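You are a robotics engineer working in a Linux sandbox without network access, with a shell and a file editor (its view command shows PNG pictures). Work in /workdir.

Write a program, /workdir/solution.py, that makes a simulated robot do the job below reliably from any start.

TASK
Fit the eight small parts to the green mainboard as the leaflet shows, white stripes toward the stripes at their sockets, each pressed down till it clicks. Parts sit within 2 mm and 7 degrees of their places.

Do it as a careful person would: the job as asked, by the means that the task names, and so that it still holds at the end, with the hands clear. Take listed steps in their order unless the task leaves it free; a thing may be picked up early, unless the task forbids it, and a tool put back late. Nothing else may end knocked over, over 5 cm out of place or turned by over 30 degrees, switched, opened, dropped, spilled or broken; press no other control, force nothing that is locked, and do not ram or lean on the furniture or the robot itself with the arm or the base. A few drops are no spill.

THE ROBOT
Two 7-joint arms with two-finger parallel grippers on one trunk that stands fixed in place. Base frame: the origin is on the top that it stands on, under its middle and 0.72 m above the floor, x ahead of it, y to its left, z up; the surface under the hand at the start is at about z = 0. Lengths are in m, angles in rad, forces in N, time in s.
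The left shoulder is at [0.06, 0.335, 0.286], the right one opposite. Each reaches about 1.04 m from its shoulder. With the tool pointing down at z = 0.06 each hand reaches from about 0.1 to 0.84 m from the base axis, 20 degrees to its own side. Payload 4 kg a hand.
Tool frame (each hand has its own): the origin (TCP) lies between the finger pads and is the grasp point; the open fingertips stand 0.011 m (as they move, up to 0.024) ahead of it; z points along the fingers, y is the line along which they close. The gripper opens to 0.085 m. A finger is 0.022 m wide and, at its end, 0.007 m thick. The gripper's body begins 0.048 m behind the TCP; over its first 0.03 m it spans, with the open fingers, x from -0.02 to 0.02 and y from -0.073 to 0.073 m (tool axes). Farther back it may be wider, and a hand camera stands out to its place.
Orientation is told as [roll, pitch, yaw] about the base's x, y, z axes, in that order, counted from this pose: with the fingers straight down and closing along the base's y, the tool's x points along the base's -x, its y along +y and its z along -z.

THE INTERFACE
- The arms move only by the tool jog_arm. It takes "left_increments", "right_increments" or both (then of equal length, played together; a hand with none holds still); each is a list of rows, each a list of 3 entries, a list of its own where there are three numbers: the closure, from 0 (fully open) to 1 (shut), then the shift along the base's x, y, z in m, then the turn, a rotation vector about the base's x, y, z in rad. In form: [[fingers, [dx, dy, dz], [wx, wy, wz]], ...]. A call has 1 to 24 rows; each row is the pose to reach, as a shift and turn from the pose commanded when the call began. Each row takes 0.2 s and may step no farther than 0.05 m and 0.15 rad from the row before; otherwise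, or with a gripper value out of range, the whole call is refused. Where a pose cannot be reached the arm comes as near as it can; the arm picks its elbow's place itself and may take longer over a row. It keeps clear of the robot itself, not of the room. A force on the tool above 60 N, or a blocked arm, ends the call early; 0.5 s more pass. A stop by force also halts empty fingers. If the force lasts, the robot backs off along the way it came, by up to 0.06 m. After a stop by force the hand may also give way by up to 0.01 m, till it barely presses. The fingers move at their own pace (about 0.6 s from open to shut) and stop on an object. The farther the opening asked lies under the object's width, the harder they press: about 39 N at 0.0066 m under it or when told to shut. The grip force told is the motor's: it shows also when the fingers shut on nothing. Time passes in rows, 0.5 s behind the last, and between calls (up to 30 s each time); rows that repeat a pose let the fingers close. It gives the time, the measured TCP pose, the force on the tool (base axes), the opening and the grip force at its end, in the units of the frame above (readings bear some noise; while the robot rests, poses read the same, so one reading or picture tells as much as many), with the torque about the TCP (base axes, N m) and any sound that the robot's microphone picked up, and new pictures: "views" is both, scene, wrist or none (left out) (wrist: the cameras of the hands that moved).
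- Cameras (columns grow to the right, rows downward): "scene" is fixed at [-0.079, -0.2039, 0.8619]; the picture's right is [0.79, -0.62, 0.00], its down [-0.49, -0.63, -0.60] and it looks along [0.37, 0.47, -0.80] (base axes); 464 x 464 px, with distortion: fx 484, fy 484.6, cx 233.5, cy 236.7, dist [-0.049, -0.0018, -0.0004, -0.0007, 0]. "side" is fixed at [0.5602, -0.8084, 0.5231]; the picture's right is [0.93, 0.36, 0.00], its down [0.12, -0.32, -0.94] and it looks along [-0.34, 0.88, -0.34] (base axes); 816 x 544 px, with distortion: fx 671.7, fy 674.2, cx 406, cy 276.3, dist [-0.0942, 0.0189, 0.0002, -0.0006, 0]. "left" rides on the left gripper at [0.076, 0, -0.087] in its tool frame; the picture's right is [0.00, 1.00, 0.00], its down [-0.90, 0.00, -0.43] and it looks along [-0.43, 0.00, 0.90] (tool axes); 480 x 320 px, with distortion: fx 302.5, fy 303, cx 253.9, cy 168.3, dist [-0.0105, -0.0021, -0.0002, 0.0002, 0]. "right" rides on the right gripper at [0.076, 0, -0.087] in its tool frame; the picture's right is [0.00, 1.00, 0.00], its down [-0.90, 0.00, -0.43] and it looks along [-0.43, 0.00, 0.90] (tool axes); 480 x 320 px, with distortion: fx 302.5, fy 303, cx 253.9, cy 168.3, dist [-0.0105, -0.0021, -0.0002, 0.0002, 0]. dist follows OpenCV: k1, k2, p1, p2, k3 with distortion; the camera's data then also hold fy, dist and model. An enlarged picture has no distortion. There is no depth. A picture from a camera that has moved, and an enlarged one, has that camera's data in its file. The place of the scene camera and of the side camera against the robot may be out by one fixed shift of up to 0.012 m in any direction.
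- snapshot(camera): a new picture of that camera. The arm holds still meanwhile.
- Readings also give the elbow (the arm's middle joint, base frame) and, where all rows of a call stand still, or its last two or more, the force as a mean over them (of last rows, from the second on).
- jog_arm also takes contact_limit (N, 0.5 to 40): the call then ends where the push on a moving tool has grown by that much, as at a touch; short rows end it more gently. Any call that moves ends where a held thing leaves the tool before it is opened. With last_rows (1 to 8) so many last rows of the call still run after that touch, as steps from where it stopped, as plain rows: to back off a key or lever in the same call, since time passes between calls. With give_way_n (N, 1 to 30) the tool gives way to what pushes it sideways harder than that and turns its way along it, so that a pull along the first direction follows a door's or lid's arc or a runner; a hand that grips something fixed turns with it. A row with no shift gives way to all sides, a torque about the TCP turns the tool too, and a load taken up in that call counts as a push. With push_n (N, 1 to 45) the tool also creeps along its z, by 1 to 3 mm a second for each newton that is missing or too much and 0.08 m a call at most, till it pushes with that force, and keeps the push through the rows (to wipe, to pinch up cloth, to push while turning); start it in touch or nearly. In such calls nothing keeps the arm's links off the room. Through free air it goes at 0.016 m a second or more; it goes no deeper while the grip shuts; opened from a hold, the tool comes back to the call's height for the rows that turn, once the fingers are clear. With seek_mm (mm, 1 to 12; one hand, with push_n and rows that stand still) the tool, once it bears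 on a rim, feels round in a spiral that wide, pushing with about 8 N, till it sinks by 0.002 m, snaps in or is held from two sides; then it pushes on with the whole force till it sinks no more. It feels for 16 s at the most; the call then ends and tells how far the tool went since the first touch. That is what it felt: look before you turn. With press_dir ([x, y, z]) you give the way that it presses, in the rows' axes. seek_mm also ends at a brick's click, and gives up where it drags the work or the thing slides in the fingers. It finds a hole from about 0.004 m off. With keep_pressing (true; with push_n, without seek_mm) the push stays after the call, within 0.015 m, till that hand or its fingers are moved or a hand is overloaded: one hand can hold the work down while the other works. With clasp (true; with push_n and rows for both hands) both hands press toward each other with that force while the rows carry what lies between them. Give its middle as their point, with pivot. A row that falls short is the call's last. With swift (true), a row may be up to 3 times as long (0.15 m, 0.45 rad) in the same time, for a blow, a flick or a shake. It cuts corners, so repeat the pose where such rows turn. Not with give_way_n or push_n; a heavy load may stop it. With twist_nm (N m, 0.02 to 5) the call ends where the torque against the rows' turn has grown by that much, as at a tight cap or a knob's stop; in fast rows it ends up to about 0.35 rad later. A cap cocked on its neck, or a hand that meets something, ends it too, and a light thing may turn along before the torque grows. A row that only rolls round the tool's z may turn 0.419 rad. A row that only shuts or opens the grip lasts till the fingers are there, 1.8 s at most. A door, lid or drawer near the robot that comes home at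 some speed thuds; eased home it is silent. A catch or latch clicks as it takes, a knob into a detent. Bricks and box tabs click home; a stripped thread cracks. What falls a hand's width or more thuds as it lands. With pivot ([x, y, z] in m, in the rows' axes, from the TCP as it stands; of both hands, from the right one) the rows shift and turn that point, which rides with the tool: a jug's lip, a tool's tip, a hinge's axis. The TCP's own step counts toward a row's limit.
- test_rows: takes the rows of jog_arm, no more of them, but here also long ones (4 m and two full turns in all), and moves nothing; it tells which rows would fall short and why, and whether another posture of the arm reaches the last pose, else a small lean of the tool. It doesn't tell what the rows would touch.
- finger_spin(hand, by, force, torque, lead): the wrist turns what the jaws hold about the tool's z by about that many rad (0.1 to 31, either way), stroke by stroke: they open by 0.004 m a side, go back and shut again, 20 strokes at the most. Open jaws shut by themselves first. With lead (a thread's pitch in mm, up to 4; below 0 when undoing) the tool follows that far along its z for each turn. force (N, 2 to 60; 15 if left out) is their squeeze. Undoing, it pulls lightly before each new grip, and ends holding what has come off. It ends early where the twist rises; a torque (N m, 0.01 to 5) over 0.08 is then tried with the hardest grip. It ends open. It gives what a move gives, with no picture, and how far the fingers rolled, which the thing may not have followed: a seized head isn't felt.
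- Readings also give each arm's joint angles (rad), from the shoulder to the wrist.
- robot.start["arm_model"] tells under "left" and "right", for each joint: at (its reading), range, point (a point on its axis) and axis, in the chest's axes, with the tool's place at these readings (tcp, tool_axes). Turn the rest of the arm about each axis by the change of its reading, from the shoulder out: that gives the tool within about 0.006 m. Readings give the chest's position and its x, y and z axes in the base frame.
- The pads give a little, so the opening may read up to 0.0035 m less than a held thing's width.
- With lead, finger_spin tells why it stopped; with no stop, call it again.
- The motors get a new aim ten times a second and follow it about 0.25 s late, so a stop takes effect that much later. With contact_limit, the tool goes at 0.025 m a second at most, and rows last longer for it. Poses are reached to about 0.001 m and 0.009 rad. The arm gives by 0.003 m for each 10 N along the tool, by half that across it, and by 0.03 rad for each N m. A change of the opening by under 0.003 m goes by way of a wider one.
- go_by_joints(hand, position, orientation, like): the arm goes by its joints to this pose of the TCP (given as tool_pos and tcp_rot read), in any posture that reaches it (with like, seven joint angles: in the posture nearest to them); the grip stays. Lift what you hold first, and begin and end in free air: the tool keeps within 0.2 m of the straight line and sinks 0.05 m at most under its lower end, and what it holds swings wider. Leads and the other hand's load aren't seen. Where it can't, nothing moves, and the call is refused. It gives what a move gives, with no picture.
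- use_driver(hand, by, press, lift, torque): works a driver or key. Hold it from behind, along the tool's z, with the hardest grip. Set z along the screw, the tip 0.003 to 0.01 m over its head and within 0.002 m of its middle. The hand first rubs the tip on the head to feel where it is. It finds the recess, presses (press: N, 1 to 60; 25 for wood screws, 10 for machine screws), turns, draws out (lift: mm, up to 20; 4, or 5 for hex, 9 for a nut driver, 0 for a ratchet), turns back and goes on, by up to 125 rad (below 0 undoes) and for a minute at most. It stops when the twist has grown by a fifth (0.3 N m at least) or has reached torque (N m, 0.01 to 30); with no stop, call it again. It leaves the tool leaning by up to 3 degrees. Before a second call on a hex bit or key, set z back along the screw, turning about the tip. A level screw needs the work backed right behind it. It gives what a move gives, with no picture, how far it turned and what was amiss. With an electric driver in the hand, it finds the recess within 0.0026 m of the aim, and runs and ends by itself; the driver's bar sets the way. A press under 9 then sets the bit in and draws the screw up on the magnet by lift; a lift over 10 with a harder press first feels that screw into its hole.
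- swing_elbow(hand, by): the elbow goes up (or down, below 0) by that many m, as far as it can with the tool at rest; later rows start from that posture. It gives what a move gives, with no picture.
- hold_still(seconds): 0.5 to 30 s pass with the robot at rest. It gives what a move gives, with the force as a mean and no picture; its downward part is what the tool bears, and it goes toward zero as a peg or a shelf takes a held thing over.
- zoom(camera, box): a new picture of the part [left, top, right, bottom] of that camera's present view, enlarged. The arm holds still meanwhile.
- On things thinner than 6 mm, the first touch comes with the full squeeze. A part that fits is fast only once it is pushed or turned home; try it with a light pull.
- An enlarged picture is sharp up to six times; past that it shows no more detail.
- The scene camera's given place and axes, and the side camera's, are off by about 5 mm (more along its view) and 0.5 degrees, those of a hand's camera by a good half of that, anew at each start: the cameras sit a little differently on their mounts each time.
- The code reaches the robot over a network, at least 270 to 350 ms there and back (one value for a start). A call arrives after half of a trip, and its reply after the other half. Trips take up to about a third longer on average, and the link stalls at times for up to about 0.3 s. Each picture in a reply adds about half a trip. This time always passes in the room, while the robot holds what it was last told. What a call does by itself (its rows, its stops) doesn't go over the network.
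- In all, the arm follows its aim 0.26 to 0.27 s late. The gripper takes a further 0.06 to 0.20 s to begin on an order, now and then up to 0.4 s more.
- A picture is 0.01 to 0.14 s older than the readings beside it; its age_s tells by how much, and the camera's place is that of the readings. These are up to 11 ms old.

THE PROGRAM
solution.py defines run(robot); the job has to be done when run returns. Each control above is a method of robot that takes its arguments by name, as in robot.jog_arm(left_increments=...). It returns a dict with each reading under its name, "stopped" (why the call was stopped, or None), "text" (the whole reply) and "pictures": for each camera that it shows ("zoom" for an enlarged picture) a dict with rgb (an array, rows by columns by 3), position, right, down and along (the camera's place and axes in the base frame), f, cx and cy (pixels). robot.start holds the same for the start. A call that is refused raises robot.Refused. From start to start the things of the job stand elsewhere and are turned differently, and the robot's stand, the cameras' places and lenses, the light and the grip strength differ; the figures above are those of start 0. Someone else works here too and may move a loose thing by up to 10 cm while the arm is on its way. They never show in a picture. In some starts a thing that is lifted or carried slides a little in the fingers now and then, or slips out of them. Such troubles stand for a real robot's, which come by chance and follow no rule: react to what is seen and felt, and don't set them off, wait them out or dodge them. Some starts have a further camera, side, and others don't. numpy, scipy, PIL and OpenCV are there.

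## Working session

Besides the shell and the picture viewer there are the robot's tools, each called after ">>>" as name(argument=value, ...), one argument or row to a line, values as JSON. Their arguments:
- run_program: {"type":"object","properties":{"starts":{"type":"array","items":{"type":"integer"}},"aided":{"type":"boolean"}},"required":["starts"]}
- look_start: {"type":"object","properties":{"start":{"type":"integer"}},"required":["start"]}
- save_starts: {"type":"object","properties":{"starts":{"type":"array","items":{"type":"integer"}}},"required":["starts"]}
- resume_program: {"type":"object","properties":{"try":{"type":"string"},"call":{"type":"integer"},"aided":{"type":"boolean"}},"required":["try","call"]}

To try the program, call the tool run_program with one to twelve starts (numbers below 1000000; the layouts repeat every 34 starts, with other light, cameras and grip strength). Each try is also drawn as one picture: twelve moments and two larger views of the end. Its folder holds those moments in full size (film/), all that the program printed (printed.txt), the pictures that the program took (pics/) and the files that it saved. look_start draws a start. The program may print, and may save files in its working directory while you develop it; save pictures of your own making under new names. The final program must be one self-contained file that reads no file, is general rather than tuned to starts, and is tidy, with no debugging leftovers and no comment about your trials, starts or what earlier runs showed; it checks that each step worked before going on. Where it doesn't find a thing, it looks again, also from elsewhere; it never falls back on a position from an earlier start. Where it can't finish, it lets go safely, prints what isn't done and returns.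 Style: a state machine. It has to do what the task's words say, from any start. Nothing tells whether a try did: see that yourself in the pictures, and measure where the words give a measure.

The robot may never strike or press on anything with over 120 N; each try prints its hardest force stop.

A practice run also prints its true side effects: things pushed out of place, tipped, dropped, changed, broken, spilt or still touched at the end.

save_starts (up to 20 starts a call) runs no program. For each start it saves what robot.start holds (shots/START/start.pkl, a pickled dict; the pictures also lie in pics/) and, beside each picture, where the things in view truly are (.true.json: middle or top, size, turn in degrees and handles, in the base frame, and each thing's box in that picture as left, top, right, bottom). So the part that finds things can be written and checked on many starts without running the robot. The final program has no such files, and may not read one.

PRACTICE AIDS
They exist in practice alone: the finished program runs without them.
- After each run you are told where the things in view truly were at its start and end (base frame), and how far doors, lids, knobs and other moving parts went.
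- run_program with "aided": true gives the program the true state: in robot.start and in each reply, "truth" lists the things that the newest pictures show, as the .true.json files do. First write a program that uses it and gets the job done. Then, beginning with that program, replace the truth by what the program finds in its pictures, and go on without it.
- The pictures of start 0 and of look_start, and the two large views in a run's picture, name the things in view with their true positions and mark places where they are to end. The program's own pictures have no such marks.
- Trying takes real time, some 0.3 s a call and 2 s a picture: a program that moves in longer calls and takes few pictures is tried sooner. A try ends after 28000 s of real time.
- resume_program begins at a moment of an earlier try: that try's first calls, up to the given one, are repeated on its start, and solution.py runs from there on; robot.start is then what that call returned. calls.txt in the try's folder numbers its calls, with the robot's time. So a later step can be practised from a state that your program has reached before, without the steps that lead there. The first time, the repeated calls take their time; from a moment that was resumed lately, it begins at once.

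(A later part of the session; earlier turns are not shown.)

```bash
cd /workdir && cat src/a_head.py src/b_shape.py src/c_models.py src/d_view.py
```

```text
"""Fits the eight small parts to the mainboard in the leaflet's order.

Vision: the board and the parts are box models whose colours and edges are matched to the
hand cameras' pictures; each hand camera is calibrated on the board. Motion: grasps, postures
and paths are chosen with an arm model and a clearance model. The job is the state machine Job.
Poses are 4 x 4 matrices in the base frame; the box models are written in mm.
"""
import dataclasses
import enum
import functools
import itertools
import math

import cv2
import numpy as np
from scipy.optimize import least_squares
from scipy.sparse.csgraph import dijkstra
from scipy.spatial import ConvexHull
from scipy.spatial.transform import Rotation

MM = 0.001
X, Y, Z = np.eye(3)
HANDS = ("left", "right")


def other_hand(hand):
    return {"left": "right", "right": "left"}.get(hand)


def turn(vector):
    return cv2.Rodrigues(np.asarray(vector, float))[0]


def turn_vector(matrix):
    return Rotation.from_matrix(matrix[:3, :3]).as_rotvec()


def pose(position=(0, 0, 0), rotation=None):
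    out = np.eye(4)
    out[:3, 3] = position
    if rotation is not None:
        out[:3, :3] = rotation
    return out


def inverse(frame):
    return pose(-frame[:3, :3].T @ frame[:3, 3], frame[:3, :3].T)


def apply(frame, points):
    return np.asarray(points) @ frame[:3, :3].T + frame[:3, 3]


def shifted(frame, shift):
    return pose(frame[:3, 3] + shift, frame[:3, :3])


def level(frame):
    """The frame laid flat on the table."""
    return pose(frame[:3, 3] * (1, 1, 0), turn(math.atan2(frame[1, 0], frame[0, 0]) * Z))


def nudged(frame, step, pivot):
    """The frame shifted by step[:3] and turned by step[3:] about the pivot."""
    rotation = turn(step[3:])
    return pose(pivot + step[:3] + rotation @ (frame[:3, 3] - pivot), rotation @ frame[:3, :3])


def apart(first, second):
    """Distance and angle between two poses."""
    cosine = (np.trace(first[:3, :3].T @ second[:3, :3]) - 1) / 2
    return np.linalg.norm(first[:3, 3] - second[:3, 3]), math.acos(np.clip(cosine, -1, 1))


def alike(first, second, distance, angle):
    """Whether two poses differ by less than a distance and an angle."""
    return bool(np.all(np.less(apart(first, second), (distance, angle))))


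def unit(vectors):
    return vectors / np.maximum(np.linalg.norm(vectors, axis=-1, keepdims=True), 1e-12)


# ---------------------------------------------------------------- box models

COLOURS = {
    "table": (165, 150, 122), "white": (215, 213, 210), "black": (32, 32, 32),
    "blue": (38, 80, 150), "navy": (40, 52, 115), "red": (150, 32, 28),
    "orange": (205, 105, 38), "green": (60, 150, 68), "yellow": (205, 172, 35),
    "grey": (88, 90, 94), "brass": (125, 95, 35), "metal": (165, 165, 168),
    "pcb": (28, 90, 48), "ivory": (185, 180, 160), "print": (110, 150, 110), "hand": (40, 40, 40),
}
MATERIAL = {name: index for index, name in enumerate(COLOURS)}


def box(material, x, y, width, depth, foot, top, fillet=0.0):
    return (MATERIAL[material], x - width / 2, y - depth / 2, foot,
            x + width / 2, y + depth / 2, top, fillet)


def decal(material, x, y, width, depth, height):
    return box(material, x, y, width, depth, height - 0.02, height + 0.06)


class Shape:
    """Axis-parallel boxes with a material each, and sample points along their edges."""

    def __init__(self, boxes, pitch=1.2):
        table = np.array(boxes, float)
        self.material = table[:, 0].astype(int)
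        self.low, self.high, self.fillet = table[:, 1:4] * MM, table[:, 4:7] * MM, table[:, 7] * MM
        self.bounds = np.array([self.low.min(0), self.high.max(0)])
        self.centre = self.bounds.mean(0)
        self.size = self.bounds[1] - self.bounds[0]
        self.radius = np.linalg.norm(self.size) / 2
        self.corners = np.array([corner for low, high in zip(self.low, self.high)
                                 for corner in itertools.product(*zip(low, high))])
        rows = []
        for index, size in enumerate(self.high - self.low):
            ends = [(0.5,) if length < 0.15 * MM else (0, 1) for length in size]
            for axis in range(3):
                count = int(size[axis] / (pitch * MM) + 0.3)
                ends_here = ends[:axis] + [(np.arange(count) + 0.5) / max(count, 1)] + ends[axis + 1:]
                rows += [(index, axis) + share for share in itertools.product(*ends_here)]
        rows = np.reshape(rows, (-1, 5))
        self.owner, self.share = rows[:, 0].astype(int), rows[:, 2:]
        self.tangent = np.eye(3)[rows[:, 1].astype(int)]
        self.outward = (2 * self.share - 1) * (1 - self.tangent)
        self.points = self.low[self.owner] + self.share * (self.high - self.low)[self.owner]

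    def cast(self, origin, rays):
        """Range, box and face axis of what each ray meets first; the range is inf at a miss."""
        with np.errstate(divide="ignore", invalid="ignore"):
            slope = (1 / rays).astype(np.float32)
            low, high = (self.low - origin).astype(np.float32), (self.high - origin).astype(np.float32)
            entries, leave = [], np.inf
            for axis in range(3):
                first, second = slope[:, axis, None] * low[:, axis], slope[:, axis, None] * high[:, axis]
                entries.append(np.minimum(first, second))
                leave = np.minimum(leave, np.maximum(first, second))
            enter = np.maximum(np.maximum(entries[0], entries[1]), entries[2])
            enter = np.where((enter <= leave) & (enter > 0), enter, np.inf)
        rows, hit = np.arange(len(rays)), enter.argmin(1)
        return enter[rows, hit], hit, np.argmax([entry[rows, hit] for entry in entries], axis=0)


def cast_scene(bodies, origin, rays):
    """Range, material, face axis and body of the first hit among (shape, pose) bodies."""
    count = len(rays)
    reach, material = np.full(count, np.inf), np.zeros(count, int)
    face, body = np.zeros(count, int), np.full(count, -1)
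    for index, (shape, frame) in enumerate(bodies):
        start, local = apply(inverse(frame), origin), rays @ frame[:3, :3]
        middle = shape.centre - start
        near = np.flatnonzero(middle @ middle - (local @ middle) ** 2 < shape.radius ** 2)
        if len(near):
            distance, hit, axis = shape.cast(start, local[near])
            first = distance < reach[near]
            near = near[first]
            reach[near], material[near] = distance[first], shape.material[hit[first]]
            face[near], body[near] = axis[first], index
    return reach, material, face, body


# ---------------------------------------------------------------- the things of the job


class Kind:
    """A type of part. Its origin is under its pins, z is up and the stripe lies toward -y."""

    def __init__(self, name, colour, plug, boxes, symmetric=False):
        self.name, self.colour, self.plug, self.symmetric = name, colour, plug * MM, symmetric
        self.plain = colour in ("grey", "black")    # a colour that many other things have too
        self.shape = Shape(boxes)
        self.rough = Shape([row for row in boxes if max(row[4] - row[1], row[5] - row[2]) > 1], 2.0)
        volume = np.prod(self.shape.high - self.shape.low, axis=1)
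        self.middle = volume @ (self.shape.high + self.shape.low) / (2 * volume.sum())
        self.rests = self.stable_rests()

    def stable_rests(self):
        """The poses in which it can rest on the table over the origin, the usual one first."""
        planes = ConvexHull(self.shape.corners).equations
        heights = -(planes[:, :3] @ self.middle + planes[:, 3])
        downs = []
        for plane, height in zip(planes, heights):
            foot = self.middle + height * plane[:3]
            fresh = all(plane[:3] @ other < 0.98 for other in downs)
            if fresh and np.max(planes[:, :3] @ foot + planes[:, 3]) < 1e-6:
                downs.append(plane[:3])
        downs.sort(key=lambda down: down @ (Y if self.symmetric else Z))
        rests = []
        for down in downs:
            rotation = Rotation.align_vectors([-Z], [down])[0].as_matrix()
            position = -rotation @ self.shape.centre
            position[2] = -(self.shape.corners @ rotation[2]).min()
            rests.append(pose(position, rotation))
        return rests


def module(pcb, sink, width, depth, row, pins, fins, sink_y, sink_width, sink_depth, top):
    boxes = [box(pcb, 0, 0, width, depth, 8.5, 10.1),
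             decal("white", 0, 1.8 - depth / 2, width - 1.9, 2.65, 10.1),
             box(sink, 0, sink_y, sink_width, sink_depth, 10.1, 12.1)]
    boxes += [box(sink, x, sink_y, 1.0, sink_depth, 12.1, top)
              for x in np.linspace(-0.5, 0.5, fins) * (sink_width - 1)]
    for x in (-row, row):
        boxes.append(box("black", x, 0, 2.54, 2.54 * pins, 6, 8.5))
        boxes += [box("brass", x, y, 0.7, 0.7, 0, 6) for y in (np.arange(pins) - (pins - 1) / 2) * 2.54]
    return boxes


def connector(colour, width, poles):
    boxes = [box(colour, 0, 0, width, 13, 7, 21, 0.5), box(colour, 0, 0.3, width - 2.5, 8.4, 0, 7),
             decal("white", 0, -4.5, width - 2.3, 2.65, 21)]
    return boxes + [box("black", x, -6.5, 3, 0.1, 11, 14.8)
                    for x in (np.arange(poles) - (poles - 1) / 2) * width / poles]


DRIVER = Kind("driver module", "blue", 6, module("navy", "blue", 15.3, 22, 6.35, 8, 5, 1.6, 14, 14, 23.1))
PROCESSOR = Kind("processor module", "red", 6, module("red", "red", 21, 42, 8.9, 15, 7, -1, 18.9, 18.4, 20.1)
                 + [box("metal", 0, 17.9, 8.2, 5.7, 10.1, 13.2, 0.9)])
RELAY = Kind("relay", "grey", 8, [
    box("grey", 0, 0, 24, 26, 8, 33, 1.2), decal("white", 0, -10, 19.2, 2.65, 33),
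    box("brass", -7.5, 6, 0.8, 6.3, 0, 8), box("brass", -7.5, -7, 0.8, 6.3, 0, 8),
    box("brass", 7.5, -7, 0.8, 6.3, 0, 8), box("brass", 5, 8, 6.3, 0.8, 0, 8)])
FUSE = Kind("flat fuse", "yellow", 6.5, [
    box("yellow", 0, 0, 19, 5, 16.5, 19, 0.5), box("yellow", 0, 0, 18.35, 4, 6.5, 16.5, 0.5),
    box("metal", -4.7, 0, 4.9, 0.7, 0, 6.5), box("metal", 4.7, 0, 4.9, 0.7, 0, 6.5)], symmetric=True)
MOTOR = Kind("motor connector", "green", 7, connector("green", 20.3, 4))
POWER = Kind("power connector", "orange", 7, connector("orange", 15.2, 2))
HOLDER = Kind("fuse holder", "black", 0, [box("black", 0, 0, 34, 28, 0, 13, 1.0)])
KINDS = (DRIVER, PROCESSOR, RELAY, FUSE, MOTOR, POWER)

# The sockets in the leaflet's order: part, colour, x, y, width, depth, top (board frame, mm).
SOCKETS = (
    (DRIVER, "ivory", -56, 26, 18.8, 23.9, 25.5), (DRIVER, "ivory", -18, 26, 18.8, 23.9, 25.5),
    (DRIVER, "ivory", 20, 26, 18.8, 23.9, 25.5), (PROCESSOR, "ivory", -54, -23, 23.7, 43, 25.5),
    (RELAY, "ivory", 60, 25, 26.9, 29, 27.5), (FUSE, "ivory", -17, -28, 22.8, 8.9, 26.5),
    (MOTOR, "green", 22, -30, 23.9, 13.9, 26.5), (POWER, "orange", 60, -30, 18.9, 13.9, 26.5))
PCB_TOP = 18.0


def board_boxes():
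    boxes = [box("pcb", 0, 0, 169.9, 109.9, PCB_TOP - 1.6, PCB_TOP)]
    for kind, colour, x, y, width, depth, top in SOCKETS:
        boxes.append(box(colour, x, y, width, depth, PCB_TOP, top))
        if not kind.symmetric:
            boxes.append(decal("white", x, y - depth / 2 - 2.52, width - 1.65, 2.7, PCB_TOP))
    chips = ((-20, -8, 9, 7), (6, -10, 5, 4), (30, -9, 10, 6), (52, -10, 4, 6), (70, -10, 6, 4))
    return boxes + [box("black", *chip, PCB_TOP, PCB_TOP + 1.2) for chip in chips]


BOARD, ROUGH_BOARD = Shape(board_boxes(), 1.5), Shape(board_boxes(), 5.0)
BASE_PLATE = Shape([box("metal", 0, 0, 204, 128, 0, 6)], 100)

# The leaflet's sheet with its larger pictures, and how the sheet leans on its foot edge.
LEAFLET = Shape([box("white", 0, 148.5, 420, 297, -1, 0), decal("pcb", 150, 65, 88, 56, 0),
                 decal("pcb", 48, 66, 66, 34, 0), decal("pcb", -153, 201, 66, 36, 0),
                 decal("print", -108, 56, 188, 92, 0), decal("print", 90, 172, 150, 62, 0)], 8.0)
LEAN = pose(rotation=turn(math.radians(63) * X))


# ---------------------------------------------------------------- pictures and edge fitting

TONE_AXES = np.array([[1, -1, 0], [0.5, 0.5, -1], [1 / 3, 1 / 3, 1 / 3]], np.float32)


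def tone(rgb):
    """Red-green, yellow-blue and brightness on a log scale, where light and cast only add."""
    return np.log(np.asarray(rgb, np.float32) + 6) @ TONE_AXES.T


TONES = tone(list(COLOURS.values()))


def sample(image, pixels):
    """Bilinear values of an image at pixels (rows, columns, 2)."""
    return cv2.remap(image, pixels.astype(np.float32), None, cv2.INTER_LINEAR,
                     borderMode=cv2.BORDER_REPLICATE)


class View:
    """A picture with its camera; `cover` lists the bodies of the hand that hide part of it."""

    def __init__(self, picture, frame=None, cover=()):
        self.rgb = cv2.GaussianBlur(np.asarray(picture["rgb"], np.float32), (0, 0), 0.6)
        self.focal = np.array([picture["f"], picture.get("fy", picture["f"])])
        self.middle = np.array([picture["cx"], picture["cy"]])
        self.distortion = np.array(picture.get("dist", np.zeros(5)), float)
        self.size = np.array(self.rgb.shape[1::-1])
        self.frame = told_camera(picture) if frame is None else frame
        self.cover = list(cover)

    @property
    def eye(self):
        return self.frame[:3, 3]

    def project(self, points):
        local = (points - self.eye) @ self.frame[:3, :3]
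        flat = np.clip(local[..., :2] / np.maximum(local[..., 2:], 1e-3), -1.5, 1.5)
        x, y = flat[..., 0], flat[..., 1]
        k1, k2, p1, p2, k3 = self.distortion
        square = x * x + y * y
        scale = 1 + square * (k1 + square * (k2 + square * k3))
        bent = np.stack([x * scale + 2 * p1 * x * y + p2 * (square + 2 * x * x),
                         y * scale + 2 * p2 * x * y + p1 * (square + 2 * y * y)], -1)
        return bent * self.focal + self.middle - 0.5

    def rays(self, pixels):
        flat = (np.reshape(pixels, (-1, 1, 2)) + 0.5 - self.middle) / self.focal
        flat = cv2.undistortPoints(flat.astype(float), np.eye(3), self.distortion)[:, 0]
        return unit(np.column_stack([flat, np.ones(len(flat))])) @ self.frame[:3, :3].T

    def on_plane(self, pixels, height):
        rays = self.rays(pixels)
        return self.eye + rays * (height - self.eye[2]) / np.minimum(rays[:, 2:], -1e-3)

    def holds(self, pixels, margin=2):
        return np.all((pixels >= margin) & (pixels <= self.size - 1 - margin), axis=-1)

    def offset(self, first, second):
        """How far the second point lies beside the line of sight through the first."""
        return np.linalg.norm(np.cross(unit(first - self.eye), second - self.eye))

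    def pixel_size(self, point):
        return max((point - self.eye) @ self.frame[:3, 2], 0.02) / self.focal[0]


def told_camera(picture):
    axes = np.array([picture["right"], picture["down"], picture["along"]], float).T
    return pose(picture["position"], Rotation.from_matrix(axes).as_matrix())


class Outline:
    """The edge points of a shape that one view shows, with the contrast expected across each."""

    def __init__(self, view, shape, frame, others=()):
        self.view = view
        points = apply(frame, shape.points)
        index = np.flatnonzero(view.holds(view.project(points), 4))
        bodies = [(shape, frame)] + list(others) + view.cover
        distance = np.linalg.norm(points[index] - view.eye, axis=1)
        sight = (points[index] - view.eye) / distance[:, None]
        index = index[cast_scene(bodies, view.eye, sight)[0] > distance - 0.4 * MM]
        points, sight = points[index], unit(points[index] - view.eye)
        across = np.cross(shape.tangent[index] @ frame[:3, :3].T, sight)
        lengthwise = np.linalg.norm(across, axis=1)
        across = unit(across)
        gap = max(0.2 * MM, 0.9 * view.pixel_size(apply(frame, shape.centre)))
        sides = [cast_scene(bodies, view.eye, unit(points + side * gap * across - view.eye))
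                 for side in (1, -1)]
        (range_a, material_a, face_a, body_a), (range_b, material_b, face_b, body_b) = sides
        leap = np.abs(np.minimum(range_a, 9) - np.minimum(range_b, 9)) > 6 * gap + 1.5 * MM
        keep = (material_a != material_b) | (face_a != face_b) | leap
        keep &= ((body_a == 0) | (body_b == 0)) & (lengthwise > 0.3)
        contrast = (TONES[material_a] - TONES[material_b]) * (1, 1, 0.7)
        strength = np.linalg.norm(contrast, axis=1)
        shiny = (material_a == MATERIAL["metal"]) | (material_b == MATERIAL["metal"])
        certain = (strength > 0.3) & ~shiny
        outward, fillet = shape.outward[index], shape.fillet[shape.owner[index]]
        local_across = across @ frame[:3, :3]
        facing = outward * (sight @ frame[:3, :3])
        rim = (facing.max(1) > 0) & (facing.min(1) < 0)
        side = np.sign(np.sum(outward * local_across, axis=1))[:, None]
        bulge = np.where(rim[:, None], side * local_across, unit(outward))
        self.index = index[keep]
        self.offset = (fillet[:, None] * (bulge - outward))[keep]
        self.points = shape.points[self.index] + self.offset
        self.across = local_across[keep]
        self.contrast = (unit(contrast) * certain[:, None])[keep]
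        self.weight = (lengthwise * np.where(certain, 1.0, np.where(rim, 0.4, 0.15)))[keep]

    def measure(self, frame, reach):
        """Finds each edge within reach: the plane through the eye that holds it, and a weight."""
        view = self.view
        points, across = apply(frame, self.points), self.across @ frame[:3, :3].T
        if not len(points):
            return points, np.zeros(0)
        sight = unit(points - view.eye)
        pixel = view.pixel_size(points.mean(0))
        step = max(0.5 * pixel, reach / 14)
        count = max(int(reach / step), 3) + 3
        offsets = np.arange(-count, count + 1) * step
        centre = view.project(points)
        normal = (view.project(points + MM * across) - centre) / MM
        along = (view.project(points + MM * np.cross(sight, across)) - centre) / MM
        line = centre[:, None] + offsets[:, None] * normal[:, None]
        profile = sum(sample(view.rgb, line + slide * MM * along[:, None]) for slide in (-0.35, 0, 0.35)) / 3
        ahead, behind = profile[:, 4:], profile[:, :-4]
        slope = np.linalg.norm(profile[:, 3:-1] - profile[:, 1:-3] + 0.5 * (ahead - behind), axis=2)
        change = (tone(ahead) - tone(behind)) * (1, 1, 0.7)
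        agreement = np.einsum("nkc,nc->nk", unit(change), self.contrast)
        agreement = np.where(self.contrast.any(1)[:, None], np.clip(0.3 + 1.5 * agreement, 0, 1), 1)
        relative = slope / (np.linalg.norm(ahead + behind, axis=2) / 2 + 40)
        quality = relative ** 2 / (relative ** 2 + 0.13 ** 2) * agreement
        peak = (slope[:, 1:-1] >= slope[:, 2:]) & (slope[:, 1:-1] > slope[:, :-2])
        nearness = np.exp(-0.5 * (offsets[3:-3] / max(0.6 * reach, 1.5 * pixel)) ** 2)
        merit = quality[:, 1:-1] * peak * nearness
        rows, best = np.arange(len(points)), merit.argmax(1) + 1
        before, top, after = (slope[rows, best + k] for k in (-1, 0, 1))
        found = offsets[best + 2] + step * np.clip(0.5 * (after - before) / (2 * top - before - after + 1e-6), -1, 1)
        weight = self.weight * quality[rows, best] * peak[rows, best - 1]
        weight *= np.where(self.contrast.any(1), 1, min(MM / reach, 1) ** 3)
        seen = unit(points + found[:, None] * across - view.eye)
        return unit(across - np.sum(across * seen, axis=1)[:, None] * seen), weight


def fit_edges(views, shape, frame, slack, reaches, others=()):
    """Refines a pose on the edges seen; returns it with the share of edges that agree.

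    The columns of `slack` (6 x 6) are the shifts and turns about the shape's centre that the
    pose may take, each as long as its standard deviation from the guess.
    """
    guess, pivot, state = frame, apply(frame, shape.centre), np.zeros(6)
    agreeing = total = 0.0
    for reach in reaches:
        outlines = [Outline(view, shape, frame, others) for view in views]
        for _ in range(2):
            measured = [outline.measure(frame, reach) for outline in outlines]
            for _ in range(3):
                centre = apply(frame, shape.centre)
                matrix, vector = np.eye(6), -state
                agreeing = total = 0.0
                for outline, (normal, weight) in zip(outlines, measured):
                    points = apply(frame, outline.points)
                    error = np.sum(normal * (points - outline.view.eye), axis=1)
                    pixel = outline.view.pixel_size(centre)
                    scale = max(0.3 * reach, 0.12 * MM, 0.4 * pixel)
                    trust = weight / (1 + (error / scale) ** 2) ** 2 / (2.5 * scale) ** 2
                    rows = np.hstack([normal, np.cross(points - centre, normal)]) @ slack
                    matrix += rows.T @ (rows * trust[:, None])
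                    vector -= rows.T @ (error * trust)
                    agreeing += np.sum(weight * np.exp(-0.5 * (error / max(0.25 * MM, 0.7 * pixel)) ** 2))
                    total += outline.weight.sum()
                state = state + np.linalg.solve(matrix, vector)
                frame = nudged(guess, slack @ state, pivot)
    return frame, agreeing / (total + 5)


def slack_of(shifts, turns, axes=np.eye(3)):
    """Slack with these standard deviations (m, rad) along and about the columns of `axes`."""
    slack = np.zeros((6, 6))
    slack[:3, :3], slack[3:, 3:] = axes * shifts, axes * turns
    return slack
```

```bash
cd /workdir && cat src/e_search.py src/f_find.py
```

```text
# ---------------------------------------------------------------- coarse search


def edge_field(view, blur):
    """Gradients of the three tones, levelled so that faint and strong edges count alike."""
    tones = tone(cv2.GaussianBlur(view.rgb, (0, 0), blur)) * np.float32([1, 1, 0.7])
    field = np.concatenate([cv2.Sobel(tones, -1, 1, 0), cv2.Sobel(tones, -1, 0, 1)], -1) * blur / 8
    return field / np.sqrt(np.sum(field ** 2, axis=-1, keepdims=True) + 0.05 ** 2)


def search(view, shape, guesses, span, grain, others=()):
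    """Slides each guessed pose over its plane; returns (score, pose) pairs, the best first."""
    pixel = view.pixel_size(apply(guesses[0], shape.centre))
    field = edge_field(view, max(grain / pixel, 1.0))
    steps = np.arange(-span, span + 1e-9, max(0.8 * grain, pixel)) / pixel
    slides = np.stack(np.meshgrid(steps, steps), -1).reshape(-1, 2)
    results = []
    for guess in guesses:
        outline = Outline(view, shape, guess, others)
        points = apply(guess, outline.points)
        pixels = view.project(points)
        normal = unit(view.project(points + MM * outline.across @ guess[:3, :3].T) - pixels)
        pattern = np.hstack([outline.contrast * normal[:, :1], outline.contrast * normal[:, 1:]])
        weight = outline.weight * outline.contrast.any(1)
        spots = np.clip(np.rint(pixels[:, None] + slides).astype(int), 0, view.size - 1)
        scores = np.einsum("nkc,nc->k", field[spots[..., 1], spots[..., 0]], pattern * weight[:, None])
        centre = apply(guess, shape.centre)
        before, after = view.on_plane(view.project(centre) + [(0, 0), slides[scores.argmax()]], centre[2])
        results.append((scores.max() / (weight.sum() + 8), shifted(guess, after - before)))
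    return sorted(results, key=lambda result: -result[0])


# ---------------------------------------------------------------- finding things

FINE = np.array([2, 1, 0.6]) * MM
SEARCH_AREA = ((-0.45, 0.38), (-0.36, 0.34))    # about the board, in its frame


def top_down(view, frame, area, pitch):
    """A grid of points in a frame's plane, their tones in the view, and which are in the picture."""
    grid = np.meshgrid(*[np.arange(low, high, pitch) for low, high in area], [0.0])
    points = apply(frame, np.stack(grid, -1)[:, :, 0])
    pixels = view.project(points)
    inside = view.holds(pixels) & ((points - view.eye) @ view.frame[:3, 2] > 0.03)
    return points, tone(sample(view.rgb, pixels)), inside


def peaks(response, window, least):
    """Cells where the response is the highest within the window, the strongest first."""
    response, cells = response.copy(), []
    while response.max() > least and len(cells) < 25:
        row, column = np.unravel_index(response.argmax(), response.shape)
        cells.append((row, column))
        response[max(row - window, 0):row + window + 1, max(column - window, 0):column + window + 1] = 0
    return cells


def best_fit(fits):
    return max(fits, key=lambda fit: fit[1], default=(None, 0.0))


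def refit_board(view, guess, span, others=()):
    """The board's pose near a guess and how well it agrees."""
    slack, fits = slack_of([0.008, 0.008, 0.005], [0.012, 0.012, 0.04]), []
    for height in (0, -0.006, 0.006):
        turns = [guess @ pose(height * Z, turn(yaw * Z)) for yaw in (0, -0.04, 0.04)]
        start = search(view, ROUGH_BOARD, turns, span, 0.0015, others)[0][1]
        fits.append(fit_edges([view], BOARD, start, slack, np.array([3, 2, 1.5, 1]) * MM, others))
    return best_fit(fits)


def locate_board(view):
    """The board's pose, sought at the greenest patches of a view, and how well it agrees."""
    points, tones, inside = top_down(view, pose(PCB_TOP * MM * Z), ((-0.3, 1), (-1, 1)), 0.005)
    if not inside.any():
        return None, 0.0
    green = inside & (tones[..., 0] < np.median(tones[inside, 0]) - 0.4) & (tones[..., 2] > 2.8)
    slack, fits = slack_of([0.008, 0.008, 0.003], [0.006, 0.006, 0.06]), []
    for cell in peaks(cv2.GaussianBlur(green.astype(np.float32), (0, 0), 8), 20, 0.12)[:4]:
        turns = [pose(points[cell] * (1, 1, 0), turn(yaw * Z)) for yaw in np.radians(np.arange(0, 360, 6))]
        fits += [fit_edges([view], BOARD, guess, slack, np.array([5, 3, 2]) * MM)
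                 for _, guess in search(view, ROUGH_BOARD, turns, 0.04, 0.0025)[:3]]
        if best_fit(fits)[1] > 0.45:
            break
    return best_fit(fits)


def locate_leaflet(views, board):
    """The pose of the leaflet that leans behind the board and how well it agrees."""
    turns = [board @ pose((x, y, 0), turn(yaw * Z)) @ LEAN
             for x in np.arange(-0.15, 0.16, 0.06) for y in (0.14, 0.2, 0.26) for yaw in np.arange(-0.3, 0.31, 0.1)]
    sheet = apply(board @ pose(0.2 * Y) @ LEAN, LEAFLET.points)
    showing = [view for view in views if view.holds(view.project(sheet)).mean() > 0.2]
    guesses = [frame for view in showing[:3] for _, frame in search(view, LEAFLET, turns, 0.04, 0.006)[:4]]
    slack = slack_of([0.02, 0.02, 0.003], [0.01, 0.01, 0.06])
    return best_fit(fit_edges(views, LEAFLET, guess, slack, np.array([14, 8, 5]) * MM) for guess in guesses)


def likeness(difference, wanted):
    """How much a difference of tones from the ground is like the wanted one (0 to 1)."""
    weights = np.array([1, 1, 0.22])
    difference, wanted = difference * weights, wanted * weights
    square = np.sum(wanted ** 2, axis=-1)
    along = np.sum(difference * wanted, axis=-1) / (square + 1e-6)
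    cosine = np.sum(unit(difference) * unit(wanted), axis=-1)
    return np.clip(2.5 * along - 0.5, 0, 1) * np.clip(3.5 - along, 0, 1) * np.exp((cosine - 1) / 0.07) * (square > 0.05)


def spots(view, board, bodies, screens):
    """Where a view differs from the known bodies toward a kind's colour: (kind, place), clearest first.

    Nothing is sought behind the screens.
    """
    points, tones, inside = top_down(view, shifted(board, 0.012 * Z), SEARCH_AREA, 0.002)
    inside &= unit(view.eye - points)[..., 2] > 0.3
    _, material, _, body = cast_scene(bodies + screens + view.cover, view.eye, unit(points[inside] - view.eye))
    expected, hidden = np.zeros(inside.shape, int), ~inside
    expected[inside], hidden[inside] = material, body >= len(bodies)
    table = ~hidden & (expected == MATERIAL["table"]) & (np.abs(apply(inverse(board), points)[..., 1]) < 0.25)
    if table.sum() < 400:
        return []
    cast = np.median(tones[table], axis=0) - TONES[MATERIAL["table"]]
    found = []
    for kind in KINDS + (HOLDER,):
        like = likeness(tones - cast - TONES[expected], TONES[MATERIAL[kind.colour]] - TONES[expected])
        like = like * ~cv2.dilate(np.uint8(hidden | (expected == MATERIAL[kind.colour])), np.ones((3, 3))).astype(bool)
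        near, around = (cv2.GaussianBlur(like, (0, 0), size / 0.002) for size in (kind.shape.radius / 4, 0.025))
        response = near - 1.5 * around
        found += [(response[cell], kind, points[cell]) for cell in peaks(response, 10, 0.15)]
    return [(kind, place) for _, kind, place in sorted(found, key=lambda spot: -spot[0])]


def distinct(results, count):
    """The best poses of a search that differ clearly in their turn."""
    frames = []
    for _, frame in results:
        if len(frames) < count and all(apart(frame, other)[1] > 0.3 for other in frames):
            frames.append(frame)
    return frames


def turned(frame, kind, yaw):
    """A part's pose turned about the upright through its centre."""
    return nudged(frame, np.r_[0, 0, 0, yaw * Z], apply(frame, kind.shape.centre))


def has_colour(view, kind, frame):
    """Whether the picture shows the kind's hue where the part would be."""
    wanted = TONES[MATERIAL[kind.colour], :2]
    main = kind.shape.material == MATERIAL[kind.colour]
    shares = np.random.default_rng(0).random((100, main.sum(), 3))
    points = apply(frame, kind.shape.low[main] + shares * (kind.shape.high - kind.shape.low)[main])
    hues = tone(sample(view.rgb, view.project(points))).reshape(-1, 3)[:, :2]
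    if kind.plain:
        usual = np.median(hues, axis=0)
        return np.linalg.norm(usual) < 0.4 and np.mean(np.linalg.norm(hues - usual, axis=1) < 0.17) > 0.55
    return np.mean((unit(hues) @ unit(wanted) > 0.85) & (hues @ wanted > 0.3 * wanted @ wanted)) > 0.3


def lacks_stripe(view, kind, frame, others):
    """Whether the place of the white stripe is in plain sight and yet does not look white."""
    if MATERIAL["white"] not in kind.shape.material or unit(view.eye - frame[:3, 3]) @ frame[:3, 2] < 0.5:
        return False
    index = list(kind.shape.material).index(MATERIAL["white"])
    low, high = kind.shape.low[index], kind.shape.high[index]
    line = apply(frame, low + (np.outer(np.linspace(0.05, 0.95, 40), X) + (0, 0.5, 1)) * (high - low))
    bodies = [(kind.shape, frame)] + list(others) + view.cover
    seen = view.holds(view.project(line))
    for slide in np.array([X + Y, X - Y, Y - X, -X - Y]) @ frame[:3, :3].T * 0.6 * MM:
        seen &= cast_scene(bodies, view.eye, unit(line + slide - view.eye))[1] == MATERIAL["white"]
    if seen.sum() < 6:
        return False
    stripe, body = tone(sample(view.rgb, view.project(np.array([line, line + 2.1 * MM * frame[:3, 1]])[:, seen])))
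    white = (np.abs(stripe[:, 0]) < 0.35) & (stripe[:, 1] > -0.35)
    if kind.colour == "grey":
        white &= stripe[:, 2] > body[:, 2] + 0.15
    pixels = np.random.default_rng(0).random((1, 200, 2)) * (view.size - 1)
    bare = cast_scene(bodies, view.eye, view.rays(pixels))[3] < 0
    if bare.sum() > 50:
        table = np.median(tone(sample(view.rgb, pixels))[0, bare], axis=0)
        white &= (stripe[:, 1] < table[1] - 0.09) | (stripe[:, 2] > table[2] + 0.2)
    return white.mean() < 0.5


def fit_part(view, kind, guess, slack, reaches, others):
    """Like fit_edges for a part; a pose that lacks its stripe counts half."""
    frame, agreement = fit_edges([view], kind.shape, guess, slack, reaches, others)
    return frame, agreement * (0.5 if lacks_stripe(view, kind, frame, others) else 1)


def seems_reversed(view, kind, frame, others):
    """Whether the picture agrees better with the part turned end for end."""
    slack = slack_of([0.001, 0.002, 0.001], [0.02] * 3, frame[:3, :3])
    own, turned_round = [max(fit_edges([view], kind.shape, frame @ pose(slide * Y, rotation), slack, FINE, others)[1]
                             for slide in (0, -0.003, 0.003)) for rotation in (None, HALF_TURN)]
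    return turned_round > 1.06 * own


def locate_part(view, kind, place, grounds, others, toppled):
    """The pose of a part seen near a place and how well it agrees.

    The part rests at one of the heights `grounds`; it is in its usual rest unless it may have toppled.
    """
    fits, raised = [], bool(max(grounds) > 0)
    slack = slack_of([0.003, 0.003, 0.006], [0.25, 0.25, 0.15]) if raised else \
        slack_of([0.003, 0.003, 0.0002], [0.002, 0.002, 0.15])
    for rests, favour in ((kind.rests[:1], 1.0), (kind.rests[1:], 0.88))[:1 + toppled]:
        guesses = []
        for rest, ground in itertools.product(rests, grounds):
            foot = view.on_plane(view.project(place), ground + apply(rest, kind.shape.centre)[2])[0] * (1, 1, 0)
            guesses += [pose(foot + ground * Z, turn(yaw * Z)) @ rest for yaw in np.radians(np.arange(0, 360, 12))]
        frames = distinct(search(view, kind.rough, guesses, 0.014, 0.001), 3 + len(rests))
        frames.append(turned(frames[0], kind, math.pi))
        for frame in frames:
            if has_colour(view, kind, frame):
                turns = [turned(frame, kind, yaw) for yaw in (0, -0.07, 0.07)]
                frame = search(view, kind.rough, turns, 0.004, 0.0005)[0][1]
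                frame, agreement = fit_part(view, kind, frame, slack, np.r_[[3 * MM] * raised, FINE], others)
                fits.append((frame, favour * agreement))
        if not fits or best_fit(fits)[1] > 0.42:
            break
    if fits and raised:
        frame = best_fit(fits)[0]
        centre = apply(frame, kind.shape.centre)
        for axis in about(2, np.radians(np.arange(0, 360, 45))) @ X:
            leaning = nudged(frame, np.r_[0.003 * unit(view.eye - centre), 0.3 * axis], centre)
            leaning, agreement = fit_part(view, kind, leaning, slack, np.r_[3 * MM, FINE], others)
            fits.append((leaning, 0.9 * agreement))
    return best_fit(fits)


def locate_held(view, kind, tool, held, others):
    """The pose of a part in the tool frame, sought near the last known one, and how well it agrees."""
    axes, guess = tool[:3, :3], tool @ held
    slack = slack_of([0.002, 0.001, 0.002], [0.02, 0.08, 0.02], axes)
    frame, agreement = fit_edges([view], kind.shape, guess, slack, FINE, others)
    if agreement < 0.5:
        pinch = apply(tool, 0.016 * Z)
        guesses = [nudged(guess, np.r_[axes @ (x, 0, z), angle * axes[:, 1]], pinch)
                   for x in np.array([-4, 0, 4]) * MM for z in np.array([-4, 0, 4, 8]) * MM for angle in (-0.3, 0, 0.3)]
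        rough = [fit_edges([view], kind.rough, start, slack, [3 * MM, 1.5 * MM], others) for start in guesses]
        moved = best_fit(fit_edges([view], kind.shape, start, slack, FINE, others)
                         for start, _ in sorted(rough, key=lambda fit: -fit[1])[:4])
        if moved[1] > 1.3 * agreement:
            frame, agreement = moved
    return inverse(tool) @ frame, agreement


def calibrate_mount(sightings, board):
    """The camera's pose on the hand, the board's pose and each sighting's misfit.

    A sighting is the tool's pose and the board's pose in the camera's frame.
    """
    def varied(frame, step):
        return frame @ pose(step[:3], turn(step[3:]))

    def misfit(steps):
        mount, frame = varied(NOMINAL_MOUNT, steps[:6]), varied(board, steps[6:])
        errors = [inverse(frame) @ tool @ mount @ seen for tool, seen in sightings]
        return np.concatenate([np.r_[error[:3, 3] / 0.0003, turn_vector(error) / 0.004] for error in errors]
                              + [steps[:3] / 0.004, steps[3:6] / 0.008, [frame[2, 3] / 0.0005], frame[2, :2] / 0.002])

    result = least_squares(misfit, np.zeros(12), loss="soft_l1", f_scale=2.0, x_scale=0.001)
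    misfits = np.abs(result.fun[:6 * len(sightings)]).reshape(-1, 6).max(1)
    return varied(NOMINAL_MOUNT, result.x[:6]), varied(board, result.x[6:]), misfits
```

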